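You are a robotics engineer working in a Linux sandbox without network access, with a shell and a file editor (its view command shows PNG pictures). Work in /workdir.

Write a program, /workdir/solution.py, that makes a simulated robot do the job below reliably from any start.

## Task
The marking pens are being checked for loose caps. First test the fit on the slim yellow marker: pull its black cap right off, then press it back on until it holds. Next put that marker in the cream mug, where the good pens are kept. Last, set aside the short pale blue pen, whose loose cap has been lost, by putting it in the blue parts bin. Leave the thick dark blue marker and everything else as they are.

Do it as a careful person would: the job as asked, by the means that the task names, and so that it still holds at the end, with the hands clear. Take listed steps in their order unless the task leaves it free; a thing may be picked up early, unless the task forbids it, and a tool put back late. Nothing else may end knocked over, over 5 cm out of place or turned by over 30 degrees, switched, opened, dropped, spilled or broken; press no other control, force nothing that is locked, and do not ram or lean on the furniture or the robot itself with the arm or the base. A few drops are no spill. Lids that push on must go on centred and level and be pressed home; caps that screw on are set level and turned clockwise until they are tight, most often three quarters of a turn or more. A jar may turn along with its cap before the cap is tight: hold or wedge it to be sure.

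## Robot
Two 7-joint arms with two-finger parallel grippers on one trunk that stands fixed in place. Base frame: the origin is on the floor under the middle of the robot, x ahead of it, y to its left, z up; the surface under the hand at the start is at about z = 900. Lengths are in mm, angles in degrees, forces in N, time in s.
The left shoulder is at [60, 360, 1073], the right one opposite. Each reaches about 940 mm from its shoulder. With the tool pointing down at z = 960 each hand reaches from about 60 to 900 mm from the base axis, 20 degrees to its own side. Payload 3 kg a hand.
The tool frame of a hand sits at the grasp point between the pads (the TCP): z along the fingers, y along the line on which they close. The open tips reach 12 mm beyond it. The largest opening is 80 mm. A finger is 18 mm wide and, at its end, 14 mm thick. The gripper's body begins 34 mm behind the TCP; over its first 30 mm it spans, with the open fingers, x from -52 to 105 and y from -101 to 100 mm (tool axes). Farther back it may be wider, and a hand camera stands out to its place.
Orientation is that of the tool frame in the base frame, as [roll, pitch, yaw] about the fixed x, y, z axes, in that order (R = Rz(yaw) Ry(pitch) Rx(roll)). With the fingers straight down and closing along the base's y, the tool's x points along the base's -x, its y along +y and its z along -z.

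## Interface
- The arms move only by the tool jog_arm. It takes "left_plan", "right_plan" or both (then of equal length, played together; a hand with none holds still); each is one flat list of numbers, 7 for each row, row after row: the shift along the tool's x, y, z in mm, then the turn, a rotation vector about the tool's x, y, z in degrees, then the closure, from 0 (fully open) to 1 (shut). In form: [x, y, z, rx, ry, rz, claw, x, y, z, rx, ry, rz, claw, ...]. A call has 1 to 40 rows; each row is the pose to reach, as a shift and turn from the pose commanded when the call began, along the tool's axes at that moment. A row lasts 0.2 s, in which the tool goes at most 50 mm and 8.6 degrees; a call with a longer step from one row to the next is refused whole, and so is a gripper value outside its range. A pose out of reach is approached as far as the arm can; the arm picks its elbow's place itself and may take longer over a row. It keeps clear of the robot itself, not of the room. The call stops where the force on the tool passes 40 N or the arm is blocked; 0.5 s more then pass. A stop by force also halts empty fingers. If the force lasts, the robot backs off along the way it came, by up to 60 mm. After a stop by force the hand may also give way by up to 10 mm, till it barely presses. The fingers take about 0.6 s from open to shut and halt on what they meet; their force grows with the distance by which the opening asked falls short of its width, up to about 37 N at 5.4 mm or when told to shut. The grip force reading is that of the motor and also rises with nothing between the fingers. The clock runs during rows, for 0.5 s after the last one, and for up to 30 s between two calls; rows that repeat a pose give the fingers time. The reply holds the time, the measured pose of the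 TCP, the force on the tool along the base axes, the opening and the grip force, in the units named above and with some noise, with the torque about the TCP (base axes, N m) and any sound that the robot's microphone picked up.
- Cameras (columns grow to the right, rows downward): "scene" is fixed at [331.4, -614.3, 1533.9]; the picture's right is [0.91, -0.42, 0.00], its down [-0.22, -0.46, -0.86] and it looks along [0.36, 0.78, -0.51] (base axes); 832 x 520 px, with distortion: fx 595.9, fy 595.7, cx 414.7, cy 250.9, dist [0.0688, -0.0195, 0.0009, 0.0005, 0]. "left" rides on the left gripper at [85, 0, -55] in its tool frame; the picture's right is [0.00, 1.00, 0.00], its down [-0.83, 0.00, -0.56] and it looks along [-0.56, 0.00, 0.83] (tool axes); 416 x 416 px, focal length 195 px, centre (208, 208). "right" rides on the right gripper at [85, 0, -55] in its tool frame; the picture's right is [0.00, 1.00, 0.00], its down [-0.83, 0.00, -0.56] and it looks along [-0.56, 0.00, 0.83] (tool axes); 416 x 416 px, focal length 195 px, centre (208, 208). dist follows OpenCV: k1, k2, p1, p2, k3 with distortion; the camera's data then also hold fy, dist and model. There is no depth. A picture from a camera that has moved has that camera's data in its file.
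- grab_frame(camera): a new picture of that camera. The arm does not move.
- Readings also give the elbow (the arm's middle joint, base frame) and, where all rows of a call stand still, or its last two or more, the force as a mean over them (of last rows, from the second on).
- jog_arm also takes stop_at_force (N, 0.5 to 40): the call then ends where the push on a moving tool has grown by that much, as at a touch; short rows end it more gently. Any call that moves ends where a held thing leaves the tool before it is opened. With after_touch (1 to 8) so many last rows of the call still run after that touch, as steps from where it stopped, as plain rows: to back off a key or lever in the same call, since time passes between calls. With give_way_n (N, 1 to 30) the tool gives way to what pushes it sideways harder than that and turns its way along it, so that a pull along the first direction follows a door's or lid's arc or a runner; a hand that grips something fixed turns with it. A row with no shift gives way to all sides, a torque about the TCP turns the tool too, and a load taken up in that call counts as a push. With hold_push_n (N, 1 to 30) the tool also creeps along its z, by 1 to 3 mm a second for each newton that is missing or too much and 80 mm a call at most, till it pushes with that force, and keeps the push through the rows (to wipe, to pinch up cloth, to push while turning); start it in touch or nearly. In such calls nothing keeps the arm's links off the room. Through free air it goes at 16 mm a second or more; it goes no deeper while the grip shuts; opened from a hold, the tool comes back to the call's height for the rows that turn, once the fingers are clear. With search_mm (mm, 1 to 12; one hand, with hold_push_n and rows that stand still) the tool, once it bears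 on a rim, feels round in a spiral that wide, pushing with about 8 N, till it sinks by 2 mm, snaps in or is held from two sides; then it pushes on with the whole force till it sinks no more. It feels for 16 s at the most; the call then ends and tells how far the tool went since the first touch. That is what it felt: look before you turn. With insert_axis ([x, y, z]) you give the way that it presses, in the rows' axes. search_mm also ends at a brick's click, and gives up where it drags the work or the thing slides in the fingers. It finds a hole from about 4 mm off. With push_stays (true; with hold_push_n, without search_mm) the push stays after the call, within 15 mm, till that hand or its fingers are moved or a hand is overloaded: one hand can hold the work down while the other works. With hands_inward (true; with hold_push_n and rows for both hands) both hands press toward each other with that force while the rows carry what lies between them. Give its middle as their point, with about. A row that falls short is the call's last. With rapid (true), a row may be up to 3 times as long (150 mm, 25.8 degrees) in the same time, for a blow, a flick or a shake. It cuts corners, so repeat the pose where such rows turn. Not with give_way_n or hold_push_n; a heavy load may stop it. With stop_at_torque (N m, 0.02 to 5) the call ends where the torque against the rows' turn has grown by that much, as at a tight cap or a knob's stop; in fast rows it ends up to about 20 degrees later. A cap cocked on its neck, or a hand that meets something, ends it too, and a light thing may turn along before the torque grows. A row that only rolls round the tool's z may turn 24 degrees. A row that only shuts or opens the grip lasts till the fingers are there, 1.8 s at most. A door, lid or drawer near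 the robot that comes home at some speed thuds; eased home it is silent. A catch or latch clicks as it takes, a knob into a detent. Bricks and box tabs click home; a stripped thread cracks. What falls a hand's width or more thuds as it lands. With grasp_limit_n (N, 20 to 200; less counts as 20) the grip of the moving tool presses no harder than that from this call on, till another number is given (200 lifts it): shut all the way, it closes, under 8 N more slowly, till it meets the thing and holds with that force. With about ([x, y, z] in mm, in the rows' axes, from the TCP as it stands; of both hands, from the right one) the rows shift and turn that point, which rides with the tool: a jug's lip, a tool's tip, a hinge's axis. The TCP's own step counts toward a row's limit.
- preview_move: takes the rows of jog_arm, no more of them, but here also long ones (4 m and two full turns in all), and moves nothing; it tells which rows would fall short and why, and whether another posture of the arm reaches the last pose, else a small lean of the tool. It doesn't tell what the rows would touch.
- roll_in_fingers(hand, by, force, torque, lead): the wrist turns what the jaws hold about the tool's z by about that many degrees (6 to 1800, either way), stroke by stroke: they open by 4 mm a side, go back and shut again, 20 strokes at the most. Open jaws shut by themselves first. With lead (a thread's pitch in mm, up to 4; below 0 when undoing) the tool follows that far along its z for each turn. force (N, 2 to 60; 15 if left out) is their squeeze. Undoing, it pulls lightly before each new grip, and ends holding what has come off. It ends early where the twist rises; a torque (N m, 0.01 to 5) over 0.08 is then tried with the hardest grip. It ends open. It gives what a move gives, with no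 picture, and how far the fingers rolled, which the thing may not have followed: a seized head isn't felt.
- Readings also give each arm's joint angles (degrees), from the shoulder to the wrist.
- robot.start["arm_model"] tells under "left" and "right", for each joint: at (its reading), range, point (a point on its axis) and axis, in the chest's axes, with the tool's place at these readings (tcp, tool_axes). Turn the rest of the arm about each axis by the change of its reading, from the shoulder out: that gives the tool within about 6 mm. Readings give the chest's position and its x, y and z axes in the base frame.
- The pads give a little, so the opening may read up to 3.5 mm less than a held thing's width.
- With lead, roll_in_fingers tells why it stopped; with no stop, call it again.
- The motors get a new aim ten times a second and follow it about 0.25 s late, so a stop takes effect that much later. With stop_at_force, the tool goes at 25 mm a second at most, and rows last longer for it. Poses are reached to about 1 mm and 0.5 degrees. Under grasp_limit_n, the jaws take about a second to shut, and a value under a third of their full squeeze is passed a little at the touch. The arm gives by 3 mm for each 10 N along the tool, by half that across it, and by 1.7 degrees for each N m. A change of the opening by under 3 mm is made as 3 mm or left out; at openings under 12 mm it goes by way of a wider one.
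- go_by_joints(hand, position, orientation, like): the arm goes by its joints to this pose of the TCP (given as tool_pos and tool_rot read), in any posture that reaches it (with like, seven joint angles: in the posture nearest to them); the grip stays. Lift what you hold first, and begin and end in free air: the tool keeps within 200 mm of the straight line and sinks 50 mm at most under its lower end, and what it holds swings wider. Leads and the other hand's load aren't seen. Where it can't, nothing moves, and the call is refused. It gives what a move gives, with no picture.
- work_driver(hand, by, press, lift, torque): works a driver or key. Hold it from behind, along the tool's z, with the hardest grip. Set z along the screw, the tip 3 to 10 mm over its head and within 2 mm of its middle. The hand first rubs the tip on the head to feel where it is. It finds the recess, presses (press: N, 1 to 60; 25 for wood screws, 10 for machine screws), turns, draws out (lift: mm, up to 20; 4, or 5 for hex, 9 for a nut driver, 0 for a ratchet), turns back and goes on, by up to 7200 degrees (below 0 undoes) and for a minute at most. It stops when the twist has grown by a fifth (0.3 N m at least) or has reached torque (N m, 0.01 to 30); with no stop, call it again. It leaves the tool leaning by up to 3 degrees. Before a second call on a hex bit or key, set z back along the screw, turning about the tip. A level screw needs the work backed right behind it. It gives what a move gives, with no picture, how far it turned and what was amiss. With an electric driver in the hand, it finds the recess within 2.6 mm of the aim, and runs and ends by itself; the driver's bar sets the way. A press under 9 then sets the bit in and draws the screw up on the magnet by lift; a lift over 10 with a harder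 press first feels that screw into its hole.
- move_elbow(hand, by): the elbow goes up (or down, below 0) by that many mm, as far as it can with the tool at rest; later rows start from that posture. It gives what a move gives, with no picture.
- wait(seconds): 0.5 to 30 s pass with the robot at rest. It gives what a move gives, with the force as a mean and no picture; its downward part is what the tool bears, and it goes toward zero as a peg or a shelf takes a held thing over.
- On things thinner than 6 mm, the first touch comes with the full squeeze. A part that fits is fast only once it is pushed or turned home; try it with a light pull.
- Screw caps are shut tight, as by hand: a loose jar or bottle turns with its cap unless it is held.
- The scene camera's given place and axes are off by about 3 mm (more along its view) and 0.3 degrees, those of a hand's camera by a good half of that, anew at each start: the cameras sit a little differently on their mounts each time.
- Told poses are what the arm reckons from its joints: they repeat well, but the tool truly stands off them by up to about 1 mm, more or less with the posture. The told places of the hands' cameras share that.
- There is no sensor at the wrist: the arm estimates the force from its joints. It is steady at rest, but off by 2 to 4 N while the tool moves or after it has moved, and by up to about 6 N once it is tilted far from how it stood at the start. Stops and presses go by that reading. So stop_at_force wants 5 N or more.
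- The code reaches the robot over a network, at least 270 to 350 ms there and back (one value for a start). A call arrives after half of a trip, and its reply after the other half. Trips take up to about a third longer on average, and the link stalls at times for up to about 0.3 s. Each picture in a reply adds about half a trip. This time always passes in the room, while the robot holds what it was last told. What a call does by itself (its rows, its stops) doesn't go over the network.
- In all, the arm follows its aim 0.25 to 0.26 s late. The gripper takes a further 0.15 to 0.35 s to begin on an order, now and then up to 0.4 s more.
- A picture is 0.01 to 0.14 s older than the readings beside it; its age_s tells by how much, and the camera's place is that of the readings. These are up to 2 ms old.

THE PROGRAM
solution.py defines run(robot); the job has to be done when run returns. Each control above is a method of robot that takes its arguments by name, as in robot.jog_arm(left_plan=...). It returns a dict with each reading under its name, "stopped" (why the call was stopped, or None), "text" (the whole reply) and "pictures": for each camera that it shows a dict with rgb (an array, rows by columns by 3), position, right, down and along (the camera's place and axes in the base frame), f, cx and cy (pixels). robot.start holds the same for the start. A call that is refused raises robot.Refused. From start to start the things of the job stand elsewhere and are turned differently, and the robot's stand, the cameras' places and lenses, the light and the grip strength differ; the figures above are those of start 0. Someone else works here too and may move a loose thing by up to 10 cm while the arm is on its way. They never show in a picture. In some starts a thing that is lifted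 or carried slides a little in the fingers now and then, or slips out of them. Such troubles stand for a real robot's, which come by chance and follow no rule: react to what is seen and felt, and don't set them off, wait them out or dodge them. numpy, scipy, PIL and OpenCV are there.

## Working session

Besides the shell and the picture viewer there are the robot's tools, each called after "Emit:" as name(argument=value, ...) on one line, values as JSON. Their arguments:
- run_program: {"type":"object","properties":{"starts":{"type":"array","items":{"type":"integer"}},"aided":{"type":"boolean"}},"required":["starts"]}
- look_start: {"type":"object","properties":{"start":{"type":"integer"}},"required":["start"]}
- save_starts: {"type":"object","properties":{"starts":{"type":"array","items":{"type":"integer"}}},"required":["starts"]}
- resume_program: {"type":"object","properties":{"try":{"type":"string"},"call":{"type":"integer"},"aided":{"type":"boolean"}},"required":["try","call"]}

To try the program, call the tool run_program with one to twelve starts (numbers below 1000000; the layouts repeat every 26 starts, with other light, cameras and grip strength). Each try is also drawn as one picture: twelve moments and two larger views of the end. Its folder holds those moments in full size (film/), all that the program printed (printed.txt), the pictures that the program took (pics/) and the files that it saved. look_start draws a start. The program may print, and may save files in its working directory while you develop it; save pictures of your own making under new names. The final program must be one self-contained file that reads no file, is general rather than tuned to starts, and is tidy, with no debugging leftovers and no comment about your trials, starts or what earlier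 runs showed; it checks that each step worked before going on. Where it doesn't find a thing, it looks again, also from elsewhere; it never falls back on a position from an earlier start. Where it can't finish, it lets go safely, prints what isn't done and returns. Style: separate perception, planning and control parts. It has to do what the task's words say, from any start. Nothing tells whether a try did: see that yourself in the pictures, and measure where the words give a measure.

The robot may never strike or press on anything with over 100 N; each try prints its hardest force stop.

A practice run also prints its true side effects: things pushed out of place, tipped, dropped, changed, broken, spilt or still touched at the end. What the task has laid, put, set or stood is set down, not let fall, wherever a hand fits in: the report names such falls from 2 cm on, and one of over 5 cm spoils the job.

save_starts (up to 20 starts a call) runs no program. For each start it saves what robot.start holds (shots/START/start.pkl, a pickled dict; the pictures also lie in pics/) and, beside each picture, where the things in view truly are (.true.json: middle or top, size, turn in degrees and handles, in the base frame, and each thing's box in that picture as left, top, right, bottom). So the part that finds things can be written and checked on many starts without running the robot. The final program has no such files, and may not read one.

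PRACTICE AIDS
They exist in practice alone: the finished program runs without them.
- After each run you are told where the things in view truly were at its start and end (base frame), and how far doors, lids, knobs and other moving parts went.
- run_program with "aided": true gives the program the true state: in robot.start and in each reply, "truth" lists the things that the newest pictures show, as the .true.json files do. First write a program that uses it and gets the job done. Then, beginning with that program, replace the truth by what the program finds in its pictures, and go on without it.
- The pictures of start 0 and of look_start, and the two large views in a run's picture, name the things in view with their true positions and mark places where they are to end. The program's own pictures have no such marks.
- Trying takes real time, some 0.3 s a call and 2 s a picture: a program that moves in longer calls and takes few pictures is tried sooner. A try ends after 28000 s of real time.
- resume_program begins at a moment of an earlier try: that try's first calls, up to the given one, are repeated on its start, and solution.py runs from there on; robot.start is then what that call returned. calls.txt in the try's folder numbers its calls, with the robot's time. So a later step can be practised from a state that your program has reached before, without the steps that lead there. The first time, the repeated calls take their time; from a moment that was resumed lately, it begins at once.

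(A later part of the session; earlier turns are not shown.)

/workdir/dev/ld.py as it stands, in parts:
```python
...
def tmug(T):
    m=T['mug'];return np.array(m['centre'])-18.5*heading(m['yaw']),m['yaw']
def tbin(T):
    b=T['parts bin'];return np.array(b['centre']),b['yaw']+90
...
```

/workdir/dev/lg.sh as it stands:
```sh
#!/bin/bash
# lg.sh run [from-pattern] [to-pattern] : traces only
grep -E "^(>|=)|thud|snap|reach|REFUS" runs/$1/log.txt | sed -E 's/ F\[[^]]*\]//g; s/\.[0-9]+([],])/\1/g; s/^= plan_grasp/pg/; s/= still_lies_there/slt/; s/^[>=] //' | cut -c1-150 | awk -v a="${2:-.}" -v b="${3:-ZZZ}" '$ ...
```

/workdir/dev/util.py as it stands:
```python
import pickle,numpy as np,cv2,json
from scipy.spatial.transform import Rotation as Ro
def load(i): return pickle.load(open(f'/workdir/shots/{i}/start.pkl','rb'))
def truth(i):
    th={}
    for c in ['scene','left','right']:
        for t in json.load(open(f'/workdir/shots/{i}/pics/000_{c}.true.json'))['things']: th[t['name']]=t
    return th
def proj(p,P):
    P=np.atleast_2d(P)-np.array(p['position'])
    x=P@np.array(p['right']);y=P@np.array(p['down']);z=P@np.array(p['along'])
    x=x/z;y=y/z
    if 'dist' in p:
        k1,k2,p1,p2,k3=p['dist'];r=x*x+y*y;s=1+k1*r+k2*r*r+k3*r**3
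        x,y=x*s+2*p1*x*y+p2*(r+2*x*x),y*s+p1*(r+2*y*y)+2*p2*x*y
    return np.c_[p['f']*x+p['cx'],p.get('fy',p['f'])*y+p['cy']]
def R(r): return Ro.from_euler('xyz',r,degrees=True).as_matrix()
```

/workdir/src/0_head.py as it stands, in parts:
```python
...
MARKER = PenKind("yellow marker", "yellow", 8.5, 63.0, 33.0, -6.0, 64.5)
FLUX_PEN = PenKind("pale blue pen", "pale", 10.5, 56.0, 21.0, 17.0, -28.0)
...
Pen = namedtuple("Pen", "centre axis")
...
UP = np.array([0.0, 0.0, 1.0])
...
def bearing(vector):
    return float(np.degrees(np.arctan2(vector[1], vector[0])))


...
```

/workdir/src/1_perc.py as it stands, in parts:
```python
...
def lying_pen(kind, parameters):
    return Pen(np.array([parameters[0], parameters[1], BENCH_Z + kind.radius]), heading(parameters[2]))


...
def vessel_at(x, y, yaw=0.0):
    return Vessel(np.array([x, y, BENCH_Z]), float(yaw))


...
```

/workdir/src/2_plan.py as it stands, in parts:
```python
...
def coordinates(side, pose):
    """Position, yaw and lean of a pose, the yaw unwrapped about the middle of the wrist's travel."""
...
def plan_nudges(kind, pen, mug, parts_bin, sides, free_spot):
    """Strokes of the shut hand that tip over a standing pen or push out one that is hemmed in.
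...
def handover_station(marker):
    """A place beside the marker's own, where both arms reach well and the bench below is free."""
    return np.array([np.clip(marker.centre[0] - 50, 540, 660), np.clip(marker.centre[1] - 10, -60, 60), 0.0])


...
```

Emit:
run_program(starts=[1,3,10,16,2,0], aided=true)

```text
start 1: the program ran to its end; ended at 914 s after 397 calls; force stops 0; side effects: none; picture: runs/031_start1/film.png
truly, at the start (base frame, mm): bullet marker middle [610.0, 18.0, 908.0], turned -90.0 degrees; mug middle [517.0, 141.0, 947.0], turned -175.0 degrees; flux pen middle [532.0, -129.0, 910.0], turned -67.0 degrees; parts bin middle [839.0, 43.0, 962.0], turned -68.0 degrees; kitchen scale tare button middle [664.0, -235.0, 919.0], slid to -0.0 (shut 0.0, open 2.0); aluminium block middle [610.0, -340.0, 915.0], turned -90.0 degrees; kitchen scale middle [750.0, -180.0, 909.0], turned -90.0 degrees; paint marker middle [517.0, 249.0, 912.0], turned -91.0 degrees; bullet marker cap middle [642.0, 33.0, 908.0], turned -134.0 degrees; paint marker cap middle [555.0, 273.0, 912.0], turned -136.0 degrees
truly, at the end (base frame, mm): bullet marker middle [534.0, 145.0, 951.0], turned 5.0 degrees; mug middle [517.0, 141.0, 947.0], turned -175.0 degrees; flux pen middle [762.0, 39.0, 914.0], turned 154.0 degrees; parts bin middle [839.0, 43.0, 962.0], turned -68.0 degrees; bullet marker cap middle [534.0, 145.0, 986.0], turned 14.0 degrees; paint marker middle [517.0, 249.0, 912.0], turned -91.0 degrees; paint marker cap middle [555.0, 273.0, 912.0], turned -136.0 degrees
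truly, parts that move: kitchen scale tare button slides from 0 (shut) to 2 (open) mm: -0 at the start, -0 to -0 on the way, -0 at the end; desk fan vanes turns from 0 (shut) to 180 (open) degrees: 0 at the start, 0 to 0 on the way, 0 at the end; spray bottle trigger turns from 0 (shut) to 20 (open) degrees: -0 at the start, -0 to -0 on the way, -0 at the end
Setback: dropped on purpose.
Setback: a move was stopped (stopped in row 4 (right hand): the held thing left the tool; the commanded pose is now the measured one).
Setback: dropped on purpose.
Setback: the pale blue pen has slipped out of the left hand.
Setback: a move was stopped (stopped in row 7 (right hand): the held thing left the tool; the commanded pose is now the measured one).
Setback: a move was stopped (stopped in row 4 (right hand): the held thing left the tool; the commanded pose is now the measured one).
The job is done.
time 913.9 pics 97

start 3: the program ran to its end; ended at 892 s after 330 calls; force stops 0; side effects: glue stick was dropped, not set down; flux pen was let fall 7 cm into its place; picture: runs/031_start3/film.png
truly, at the start (base frame, mm): bullet marker middle [610.0, -32.0, 908.0], turned -90.0 degrees; mug middle [677.0, 200.0, 947.0], turned 98.0 degrees; flux pen middle [532.0, -179.0, 910.0], turned -67.0 degrees; parts bin middle [850.0, 20.0, 962.0], turned -90.0 degrees; paint marker middle [517.0, 199.0, 912.0], turned -91.0 degrees; paint marker cap middle [555.0, 223.0, 912.0], turned -136.0 degrees; kitchen scale tare button middle [664.0, -285.0, 919.0], slid to -0.0 (shut 0.0, open 2.0)
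truly, at the end (base frame, mm): bullet marker middle [679.0, 178.0, 951.0], turned -165.0 degrees; mug middle [677.0, 200.0, 947.0], turned 98.0 degrees; flux pen middle [694.0, 126.0, 910.0], turned -113.0 degrees; parts bin middle [850.0, 20.0, 962.0], turned -90.0 degrees; bullet marker cap middle [679.0, 178.0, 986.0], turned -165.0 degrees; paint marker cap middle [554.0, 223.0, 912.0], turned 157.0 degrees; paint marker middle [516.0, 199.0, 912.0], turned -90.0 degrees; spray bottle trigger middle [883.0, 410.0, 1125.0], turned to -0.0 degrees (shut 0.0, open 20.0); guide rail middle [580.0, 550.0, 907.0], turned -90.0 degrees; sponge middle [750.0, 380.0, 916.0]; desk fan vanes middle [787.0, 614.0, 1165.0], turned to 0.0 degrees (shut 0.0, open 180.0)
truly, parts that move: kitchen scale tare button slides from 0 (shut) to 2 (open) mm: -0 at the start, -0 to -0 on the way, -0 at the end; spray bottle trigger turns from 0 (shut) to 20 (open) degrees: -0 at the start, -0 to -0 on the way, -0 at the end; desk fan vanes turns from 0 (shut) to 180 (open) degrees: 0 at the start, 0 to 0 on the way, 0 at the end; desk fan speed dial turns from 0 (shut) to 120 (open) degrees: 0 at the start, 0 to 0 on the way, 0 at the end
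Setback: dropped on purpose.
Setback: dropped on purpose.
Stopping, because the pale blue pen is not where a hand can get at it.
Not done: put the pale blue pen in the bin.
time 891.9 pics 110

start 10: the program ran to its end; ended at 385 s after 177 calls; force stops 0; side effects: none; picture: runs/031_start10/film.png
truly, at the start (base frame, mm): bullet marker middle [660.0, 68.0, 908.0], turned -90.0 degrees; mug middle [560.0, 174.0, 947.0], turned -19.0 degrees; flux pen middle [582.0, -79.0, 910.0], turned -67.0 degrees; parts bin middle [900.0, 120.0, 962.0], turned -90.0 degrees; paint marker middle [567.0, 299.0, 912.0], turned -91.0 degrees; paint marker cap middle [605.0, 323.0, 912.0], turned -136.0 degrees; kitchen scale tare button middle [714.0, -185.0, 919.0], slid to -0.0 (shut 0.0, open 2.0); aluminium block middle [660.0, -290.0, 915.0], turned -90.0 degrees; bullet marker cap middle [692.0, 83.0, 908.0], turned -134.0 degrees
truly, at the end (base frame, mm): bullet marker middle [552.0, 87.0, 951.0], turned -105.0 degrees; mug middle [568.0, 79.0, 947.0], turned -21.0 degrees; flux pen middle [866.0, 127.0, 914.0], turned -51.0 degrees; parts bin middle [900.0, 120.0, 962.0], turned -90.0 degrees; bullet marker cap middle [552.0, 87.0, 986.0], turned -105.0 degrees; paint marker middle [567.0, 299.0, 912.0], turned -91.0 degrees; paint marker cap middle [605.0, 323.0, 912.0], turned -136.0 degrees
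truly, parts that move: kitchen scale tare button slides from 0 (shut) to 2 (open) mm: -0 at the start, -0 to -0 on the way, -0 at the end; spray bottle trigger turns from 0 (shut) to 20 (open) degrees: -0 at the start, -0 to -0 on the way, -0 at the end
Setback: dropped on purpose.
Setback: dropped on purpose.
The job is done.
time 384.9 pics 38

start 16: the program ran to its end; ended at 521 s after 224 calls; force stops 0; side effects: none; picture: runs/031_start16/film.png
truly, at the start (base frame, mm): bullet marker middle [660.0, 68.0, 908.0], turned -90.0 degrees; mug middle [628.0, 203.0, 947.0], turned -1.0 degrees; flux pen middle [582.0, -79.0, 910.0], turned -67.0 degrees; parts bin middle [869.0, 143.0, 962.0], turned -75.0 degrees; paint marker middle [567.0, 299.0, 912.0], turned -91.0 degrees; paint marker cap middle [605.0, 323.0, 912.0], turned -136.0 degrees; kitchen scale tare button middle [714.0, -185.0, 919.0], slid to -0.0 (shut 0.0, open 2.0); aluminium block middle [660.0, -290.0, 915.0], turned -90.0 degrees; bullet marker cap middle [692.0, 83.0, 908.0], turned -134.0 degrees; kitchen scale middle [800.0, -130.0, 909.0], turned -90.0 degrees
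truly, at the end (base frame, mm): bullet marker middle [659.0, 260.0, 951.0], turned 15.0 degrees; mug middle [675.0, 260.0, 947.0], turned 2.0 degrees; flux pen middle [906.0, 164.0, 914.0], turned 143.0 degrees; parts bin middle [869.0, 143.0, 962.0], turned -75.0 degrees; bullet marker cap middle [659.0, 260.0, 986.0], turned 15.0 degrees; paint marker middle [567.0, 299.0, 912.0], turned -91.0 degrees; paint marker cap middle [605.0, 323.0, 912.0], turned -136.0 degrees
truly, parts that move: kitchen scale tare button slides from 0 (shut) to 2 (open) mm: -0 at the start, -0 to -0 on the way, -0 at the end; spray bottle trigger turns from 0 (shut) to 20 (open) degrees: -0 at the start, -0 to -0 on the way, -0 at the end
Setback: dropped on purpose.
Setback: a move was stopped (stopped in row 4 (left hand): the held thing left the tool; the commanded pose is now the measured one).
Setback: dropped on purpose.
Setback: a move was stopped (stopped in row 10 (left hand): the held thing left the tool; the commanded pose is now the measured one).
The job is done.
time 520.9 pics 55

start 2: the program ran to its end; ended at 926 s after 301 calls; force stops 0; side effects: none; picture: runs/031_start2/film.png
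truly, at the start (base frame, mm): bullet marker middle [610.0, 18.0, 908.0], turned -90.0 degrees; mug middle [539.0, 137.0, 947.0], turned 172.0 degrees; flux pen middle [532.0, -129.0, 910.0], turned -67.0 degrees; parts bin middle [817.0, 103.0, 962.0], turned -97.0 degrees; spray bottle trigger middle [883.0, 460.0, 1125.0], turned to -0.0 degrees (shut 0.0, open 20.0); paint marker cap middle [555.0, 273.0, 912.0], turned -136.0 degrees; paint marker middle [517.0, 249.0, 912.0], turned -91.0 degrees; aluminium block middle [610.0, -340.0, 915.0], turned -90.0 degrees; kitchen scale tare button middle [664.0, -235.0, 919.0], slid to -0.0 (shut 0.0, open 2.0); sanding block middle [780.0, 270.0, 915.0], turned -85.0 degrees
truly, at the end (base frame, mm): bullet marker middle [530.0, 102.0, 908.0], turned 35.0 degrees; mug middle [544.0, 139.0, 947.0], turned 177.0 degrees; flux pen middle [532.0, -129.0, 910.0], turned -67.0 degrees; parts bin middle [817.0, 103.0, 962.0], turned -97.0 degrees; paint marker middle [517.0, 249.0, 912.0], turned -91.0 degrees; paint marker cap middle [555.0, 273.0, 912.0], turned -136.0 degrees; bullet marker cap middle [509.0, 131.0, 908.0], turned 28.0 degrees
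truly, parts that move: spray bottle trigger turns from 0 (shut) to 20 (open) degrees: -0 at the start, -0 to -0 on the way, -0 at the end; kitchen scale tare button slides from 0 (shut) to 2 (open) mm: -0 at the start, -0 to -0 on the way, -0 at the end; desk fan vanes turns from 0 (shut) to 180 (open) degrees: 0 at the start, 0 to 0 on the way, 0 at the end
Setback: dropped on purpose.
Stopping, because the yellow marker is not where a hand can get at it.
Not done: test the marker's cap and put the marker in the mug; put the pale blue pen in the bin.
time 925.7 pics 78

start 0: the program ran to its end; ended at 468 s after 224 calls; force stops 0; side effects: none; picture: runs/031_start0/film.png
truly, at the start (base frame, mm): bullet marker middle [660.0, 18.0, 908.0], turned -90.0 degrees; mug middle [715.0, 121.0, 947.0], turned 93.0 degrees; flux pen middle [582.0, -129.0, 910.0], turned -67.0 degrees; parts bin middle [900.0, 70.0, 962.0], turned -90.0 degrees; paint marker middle [567.0, 249.0, 912.0], turned -91.0 degrees; paint marker cap middle [605.0, 273.0, 912.0], turned -136.0 degrees
truly, at the end (base frame, mm): bullet marker middle [713.0, 102.0, 951.0], turned -128.0 degrees; mug middle [715.0, 121.0, 947.0], turned 93.0 degrees; flux pen middle [882.0, 121.0, 914.0], turned 57.0 degrees; parts bin middle [900.0, 70.0, 962.0], turned -90.0 degrees; paint marker middle [567.0, 249.0, 912.0], turned -91.0 degrees; paint marker cap middle [605.0, 273.0, 912.0], turned -136.0 degrees; bullet marker cap middle [713.0, 102.0, 986.0], turned -128.0 degrees
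truly, parts that move: kitchen scale tare button slides from 0 (shut) to 2 (open) mm: -0 at the start, -0 to -0 on the way, -0 at the end; spray bottle trigger turns from 0 (shut) to 20 (open) degrees: -0 at the start, -0 to -0 on the way, -0 at the end
Setback: dropped on purpose.
Setback: a move was stopped (stopped in row 5 (left hand): the held thing left the tool; the commanded pose is now the measured one).
Setback: a move was stopped (stopped in row 8 (right hand): the held thing left the tool; the commanded pose is now the measured one).
Setback: a move was stopped (stopped in row 13 (right hand): the held thing left the tool; the commanded pose is now the measured one).
The job is done.
time 467.5 pics 60
```

```bash
cd /workdir && for r in 1 16 0; do f=runs/031_start$r/log.txt; for n in $(grep -n -E "STOP heard: thud" $f | cut -d: -f1); do echo "== start $r line $n"; head -$n $f | grep -E "plan_grasp" | tail -1; sed -n "$((n-5)),${n}p" $f | grep -v go_by | sed -E 's/ F\[[^]]*\]//g' | cut -c1-130; done; done; for r in 2 3; do echo; dev/lg.sh 031_start$r | cut -c1-2500; done
```

```text
== start 1 line 382
= plan_grasp right [529,-92.5,913,55.1] 39 True pen [538.7,-78.6]
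268 PIC p61_scene  pen@r[-6.9,-0.4,7.1]t69
269 PIC p62_left  pen@r[-6.9,-0.4,7.1]t69
270 PIC p63_right  pen@r[-6.9,-0.4,7.1]t69
> set_down
271 t648 l[480.1,299.7,1259.9] w0.0 R[546.1,-70.9,1125.3] w22.5  
272 t651 l[480.5,299.7,1259.8] w0.0 R[546.2,-71.5,1073.9] w0.0 STOP heard: thud
== start 1 line 546
= plan_grasp right [574.3,-72.4,913,40.3] 39 True pen [587.2,-61.4]
> lower_into_bin
387 t888 L[791.8,27.5,1097.1] w23.1 r[440,-210.3,1319.9] w45.3  
388 PIC p94_left  pen@l[-0.6,0.4,28.4]t153
389 PIC p95_scene  pen@l[-0.2,-0.4,28]t153
= look_at_bin mug [534.5,138.4] bin [836.9,44.6,22.4]
390 t894 L[818,52.2,1027.9] w0.0 r[440,-210.2,1319.9] w45.3 STOP heard: thud
== start 16 line 260
= plan_grasp left [583.6,189.2,913,5.4] 63 False pen [593.1,190.6]
176 t418 L[583.3,189.2,1041.5] w22.2 r[440.7,-210,1320.1] w0.0  
177 PIC p44_scene  pen@l[-21.8,-0.2,3.6]t90
178 PIC p45_right  pen@l[-21.8,-0.2,3.6]t90
> set_down
179 t421 L[583.2,189.1,1059.8] w22.2 r[440.9,-210,1320] w0.0  
180 t424 L[598.6,101.3,1094] w8.2 r[440.7,-210.1,1320.1] w0.0 STOP heard: thud
== start 0 line 62
= plan_grasp left [668.2,-10.3,913,-61.8] 80 False pen [665.3,9.8]
40 PIC p13_right  marker@l[36.9,-0.9,4]t89 cap@l[73.2,-1,4]t89
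> set_down
41 t82 L[668.3,-10,1059.9] w17.8 r[439.9,-210.3,1319.7] w0.0  
42 t84 l[668.1,-10.6,1060.3] w17.8 r[400.6,-418.7,1319.9] w0.0  
43 t86 L[538.8,-24.6,1124.8] w7.8 r[400.6,-419,1319.8] w0.0 STOP heard: thud, thud
== start 0 line 105
= plan_grasp left [540.8,73.3,913,-93] 35 False pen [540.5,67.3]
> set_down
69 t131 L[541.4,73.4,1059.9] w17.8 r[440,-210.5,1319] w0.0  
70 t133 l[541,73.9,1060.1] w17.8 r[400.1,-418.8,1320] w0.0  
71 t138 L[540.1,-24.5,1125.2] w19.4 r[400,-418.8,1320.1] w0.0  
72 t139 L[539.9,-24.4,1124.6] w0.0 r[400,-418.9,1320] w0.0 STOP heard: thud
== start 0 line 254
= plan_grasp right [486.7,-56.5,913,-19.9] 39 True pen [502.7,-62.3]
172 PIC p48_right 
= still_lies_there True
173 t364 l[479.9,300.2,1259.9] w27.0 R[486.3,-56.5,912.4] w38.9  
174 t365 l[480,300.1,1259.9] w27.0 R[486.4,-56.5,912.5] w22.1  
175 t367 l[479.9,300.1,1259.9] w27.0 R[486,-56.2,1042.5] w22.1  
176 t371 L[557.2,188.4,1197.3] w27.0 R[558.4,-16.5,1044.1] w0.0 STOP heard: thud

look_at_mug mug [557,135] bin [818,101,-6]|present|measure|pg right [601,-11,913,22] 80 True pen [597,12]|pg right [601,-11,913,24] 80 True pen [597,11]|try_grasp|slt True|17 t38 l[420,489,1259] w80.1 R[516,93,1007] w30.2  heard: thud|recover|clear_hands|present|measure|pg None|pg None|nudge|pg None|pg None|nudge|pg None|pg None|nudge|pg None|pg None|nudge|pg None|pg None|nudge|pg None|pg None|nudge|pg None|pg None|nudge|pg None|pg None|nudge|pg None|pg None|nudge|pg None|pg None|nudge|pg None|pg None|nudge|pg None|pg None|nudge|pg None|pg None|nudge|pg None|pg None|nudge|237 t710 l[419,490,1260] w0.0 R[454,97,1060] w0.0  right hand out of reach, approached as far as the arm can: row 1 (row 1: joint 7 at its end (1 is a|pg None|pg None|nudge|pg None|pg None|nudge|pg None|pg None|nudge|pg None|pg None|nudge|clear_hands

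look_at_mug mug [678,177] bin [852,17,0]|present|measure|pg right [594,-36,913,18] 35 True pen [600,-34]|pg right [593,-40,913,24] 35 True pen [598,-37]|try_grasp|slt True|16 t39 l[479,300,1259] w80.0 R[630,143,1007] w29.8  heard: thud|recover|clear_hands|present|measure|pg None|pg None|nudge|pg None|pg None|nudge|pg None|pg None|nudge|pg None|pg None|nudge|pg right [661,90,913,121] 80 True pen [682,100]|pg left [665,89,913,-58] 80 False pen [686,100]|pg left [665,89,913,-58] 80 False pen [686,100]|pg left [664,87,913,-58] 80 False pen [686,98]|try_grasp|slt True|set_down|measure|pg right [576,-45,913,120] 35 True pen [573,-39]|pg right [553,-51,913,105] 35 True pen [551,-45]|try_grasp|slt True|take_end|pull_off|press_home|find_neck None gap 1.3 x -0.4|141 t380 L[552,-6,1075] w16.2 r[552,-51,1039] w18.1  heard: snap|press True gap -0.2 x -0.2|let_left_have|stand_in_mug|look_at_mug mug [677,178] bin [852,17,0]|look_at_mug mug [678,177] bin [852,17,0]|marker_in_mug True|look_at_bin mug [678,177] bin [851,18,1]|plan_bin_entry [872,47,963,-94,28,8] ov25.0 fall 26.4|present|measure|pg right [532,-177,913,214] 39 True pen [518,-187]|pg right [539,-176,913,213] 39 True pen [524,-185]|try_grasp|slt True|recover|clear_hands|present|measure|pg None|pg None|pg None|nudge|pg None|pg None|nudge|pg None|pg None|nudge|pg None|pg None|nudge|pg None|pg None|nudge|pg None|pg None|nudge|pg None|pg None|nudge|pg None|pg None|nudge|pg None|pg None|nudge|pg None|pg None|nudge|pg None|pg None|nudge|pg None|pg None|nudge|pg None|pg None|nudge|pg None|pg None|nudge|pg None|pg None|nudge|pg None|pg None|nudge|pg None|pg None|nudge|clear_hands
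```

```bash
cd /workdir && grep -A14 "> nudge" runs/031_start2/log.txt | grep -E "^[0-9]+ t|nudge" | sed -E 's/ F\[[^]]*\]//g' | cut -c1-110 | head -48; cat > dev/t34.py <<'E'
exec(open('/workdir/dev/ld.py').read())
for i,kind,p in [(2,MARKER,(537,92,125)),(3,FLUX_PEN,(684,130,-23))]:
    T=truth(i);c,y=tmug(T);mug=vessel_at(*c[:2],y);c,y=tbin(T);b=vessel_at(*c[:2],y)
    pen=lying_pen(kind,p);st=handover_station(Pen(np.array(T['bullet marker']['centre']),UP));print('mug',mug,'pen',p)
    for s,a,e in plan_nudges(kind,pen,mug,b,['right','left'],st): print(s,coordinates(s,a),round(bearing(e.position-a.position)))
E
python3 dev/t34.py
```

```text
> nudge
34 t70 l[420.1,490.1,1260.1] w80.1 R[516.4,112.5,1046] w0.0  
35 t75 l[420.2,490,1260.1] w80.1 R[432.4,123.9,1056.9] w0.0  
36 t77 l[420,490.1,1260.1] w80.1 R[419.7,126.2,1060.7] w0.0  
37 t83 l[420.1,490,1260.2] w80.1 R[419,126.4,918.8] w0.0  
38 t86 l[420,490,1260.2] w80.1 R[467.3,109.5,919.3] w0.0  
39 t88 l[420.2,489.9,1260.1] w80.1 R[467.7,108.7,1059.6] w0.0  
40 t90 l[420.1,490.1,1260.1] w80.1 R[467.6,108.9,1125.5] w0.0  
41 t95 l[420.1,490.1,1260.1] w80.1 r[440,-210.2,1319.8] w0.0  
42 t97 L[480.8,300,1259.5] w80.1 R[439.9,-210,1319.8] w0.0  
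> nudge
48 t114 l[419.9,490,1260.4] w80.1 r[519.3,85.3,1044.2] w0.0  
49 t116 l[420,490.2,1260.3] w80.1 R[519.5,84.9,1044.3] w0.0  
50 t121 l[419.9,490.2,1260.3] w80.1 R[433.2,121.5,1057.4] w0.0  
51 t122 l[420,490.3,1260.3] w80.1 R[421.4,126.2,1060] w0.0  
52 t129 l[419.9,490.3,1260.3] w80.1 R[422.3,127.8,919] w0.0  
53 t132 l[419.8,490.3,1260.3] w80.1 R[468.5,109.5,919] w0.0  
54 t134 l[420.1,490.3,1260.3] w80.1 R[469,108.9,1059.8] w0.0  
55 t135 l[420.4,489.9,1260.2] w80.1 R[468.9,108.5,1125.6] w0.0  
56 t141 l[420.2,489.9,1260.3] w80.1 r[440,-209.9,1319.7] w0.0  
57 t143 L[478.6,299.2,1259.7] w80.1 R[440.1,-209.7,1319.8] w0.0  
> nudge
64 t167 l[420.8,489,1259.9] w80.1 R[522.2,130.7,1045.3] w0.0  
65 t172 l[421,489.1,1259.8] w80.1 R[435.6,126.1,1058.9] w0.0  
66 t173 l[420.8,489,1259.9] w80.1 R[423.4,126.1,1059.4] w0.0  
67 t180 l[420.8,488.9,1259.9] w80.1 R[424.4,125.3,919] w0.0  
68 t183 l[420.9,489.1,1259.8] w80.1 R[470.2,108.6,919.3] w0.0  
69 t185 l[420.7,489,1259.9] w80.1 R[469.6,109.1,1060.5] w0.0  
70 t186 l[420.9,489,1259.8] w80.1 R[470,109,1124.2] w0.0  
71 t192 l[420.8,489,1259.9] w80.1 r[439.5,-209.7,1319.5] w0.0  
72 t195 L[479.1,301.5,1260.2] w80.1 R[440.3,-210.2,1320.7] w0.0  
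> nudge
79 t219 l[420.6,489.4,1260] w80.1 R[521.1,111.8,1045.7] w0.0  
80 t224 l[420.7,489.4,1259.9] w80.1 R[435.6,123.9,1058.4] w0.0  
81 t225 l[420.7,489.4,1260] w80.1 R[424.1,125.4,1060.2] w0.0  
82 t232 l[420.5,489.5,1259.9] w80.1 R[424.6,126.1,919.1] w0.0  
83 t235 l[420.5,489.4,1260] w80.1 R[471.2,108.7,919.5] w0.0  
84 t237 l[420.4,489.4,1260] w80.1 R[471.1,107.6,1059.7] w0.0  
85 t238 l[420.7,489.5,1259.8] w80.1 R[470.8,107.6,1124.7] w0.0  
86 t244 l[420.6,489.4,1259.9] w80.1 r[440,-210,1320.3] w0.0  
87 t246 L[479.2,300.8,1260.3] w80.1 R[439.8,-209.9,1320.2] w0.0  
> nudge
93 t267 l[420.6,488.9,1259.6] w80.1 r[523.2,86.1,1045.8] w0.0  
94 t269 l[420.5,488.9,1259.9] w80.1 R[523.2,86.2,1045.8] w0.0  
95 t274 l[420.8,489,1259.8] w80.1 R[436.7,120.9,1059] w0.0  
96 t275 l[420.9,489,1259.8] w80.1 R[425.2,126.3,1059.4] w0.0  
97 t282 l[420.8,489,1259.8] w80.1 R[424.5,125.7,919.1] w0.0  
98 t285 l[420.7,489.1,1259.8] w80.1 R[471.4,108.3,918.6] w0.0  
mug Vessel(centre=array([557.3, 134.4, 900. ]), yaw=172.0) pen (537, 92, 125)
right [510.   31.7 918.8 220.   26.8  22.5] 80
left [ 566.3   26.5  918.8 -120.    17.5   30.3] 120
right [536.2  22.3 918.8 220.   26.8  22.5] 100
mug Vessel(centre=array([679.6, 181.7, 900. ]), yaw=98.0) pen (684, 130, -23)
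```

```bash
cd /workdir; ls; wc -l src/*; cat mk.sh; cat src/0_head*
```

```text
dev
mk.sh
pics
runs
shots
solution.py
src
start0
  130 src/0_head.py
  511 src/1_perc.py
  356 src/2_plan.py
  626 src/3_control.py
 1623 total
#!/bin/bash
cd /workdir; cat src/*.py "$@" > solution.py; python3 -c "import ast;ast.parse(open('solution.py').read())"
"""Test the yellow marker's cap, stand the marker in the mug, put the pale pen in the bin.

The right hand takes each pen off the bench and the left hand takes it over by one end, so
that it can be lowered end first onto the floor of the mug or the bin. The cap is pulled off
and pressed on again while both hands hold the marker. Whatever slips out of a hand is looked
for and picked up again.

Parts: known shapes, geometry, perception, planning, control, and the job itself.
Lengths are in mm, angles in degrees and forces in N.
"""
from collections import namedtuple
from contextlib import suppress
from copy import copy
from functools import partial
from itertools import islice, product

import cv2
import numpy as np
from scipy.ndimage import maximum_filter
from scipy.spatial.transform import Rotation

# ======================================================================================
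# Known shapes
# ======================================================================================

BENCH_Z = 900.0
WORK_AREA = ((380.0, 1060.0), (-520.0, 620.0))
SHARED_MIDDLE, SHARED_RADIUS = np.array([620.0, 0.0, BENCH_Z]), 330.0  # where both hands work
SHOULDER = {"left": np.array([60.0, 360.0, 1073.0]), "right": np.array([60.0, -360.0, 1073.0])}
PAD_CORNER = (11.1, 8.0, -6.1)  # where a pad meets its finger; y counts from the pad's face
FINGERTIP = 12.0
CAMERA_MOUNT = (85.0, 0.0, -55.0)

# A pen is a coloured barrel with a head, the cap or the bare nib, in front of it. Along its
# axis from the barrel's middle, it is picked up at `grip`, and the other hand takes the end
# that lies at `end`.
PenKind = namedtuple("PenKind", "name colour radius barrel head grip end")
MARKER = PenKind("yellow marker", "yellow", 8.5, 63.0, 33.0, -6.0, 64.5)
FLUX_PEN = PenKind("pale blue pen", "pale", 10.5, 56.0, 21.0, 17.0, -28.0)
CAP = PenKind("marker's cap", "black", 8.3, 32.0, 0.0, -16.0, 16.0)  # from its mouth to its top
MARKER_LENGTH, FLUX_LENGTH = MARKER.barrel + MARKER.head, FLUX_PEN.barrel + FLUX_PEN.head

MUG_RADIUS, MUG_RIM_Z, MUG_FLOOR_Z = 39.0, 995.0, 907.5
BIN_HALF_LENGTH, BIN_HALF_WIDTH = 117.5, 75.0
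BIN_RIM_Z, BIN_LIP_Z, BIN_FLOOR_Z = 1025.0, 975.0, 903.5

# centre: middle of the barrel; axis: from the tail to the cap or nib.
Pen = namedtuple("Pen", "centre axis")
# centre: on the bench; yaw: toward the mug's handle, or from the bin's low front to its back.
Vessel = namedtuple("Vessel", "centre yaw")

# ======================================================================================
# Geometry
# ======================================================================================

UP = np.array([0.0, 0.0, 1.0])


class Pose(namedtuple("Pose", "position rotation")):
    """A tool frame in the base frame."""

    def to_base(self, points):
        return self.position + np.asarray(points, float) @ self.rotation.T

    def to_tool(self, points):
        return (np.asarray(points, float) - self.position) @ self.rotation

    def shifted(self, offset):
        return Pose(self.to_base(offset), self.rotation)

    def advanced(self, distance):
        return self.shifted([0.0, 0.0, distance])

    def at_height(self, z):
        return Pose(np.array([self.position[0], self.position[1], z]), self.rotation)


Hand = namedtuple("Hand", "pose opening")


def unit(vector):
    return np.asarray(vector, float) / np.linalg.norm(vector)


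def wrap(angle):
    return (angle + 180.0) % 360.0 - 180.0


def heading(angle):
    return np.array([np.cos(np.radians(angle)), np.sin(np.radians(angle)), 0.0])


def bearing(vector):
    return float(np.degrees(np.arctan2(vector[1], vector[0])))


def turn(axis, angle):
    return Rotation.from_euler(axis, angle, degrees=True).as_matrix()


def ramp(value, low, high):
    return np.clip((value - low) / (high - low), 0.0, 1.0)


def circle(radius, z, count=24):
    angles = np.linspace(0.0, 2 * np.pi, count, endpoint=False)
    return np.c_[radius * np.cos(angles), radius * np.sin(angles), np.full(count, z)]


def corners(low, high):
    return np.array(list(product(*zip(low, high))), float)


def climb(score, start, steps, rounds):
    """Maximise score by a pattern search whose steps are halved `rounds` times."""
    best, steps = np.array(start, float), np.array(steps, float)
    top = score(best)
    for _ in range(rounds):
        for _ in range(12):
            before = top
            for shift in np.vstack([np.diag(steps), -np.diag(steps)]):
                value = score(best + shift)
                if value > top:
                    best, top = best + shift, value
            if top == before:
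                break
        steps = steps / 2
    return best, top
```

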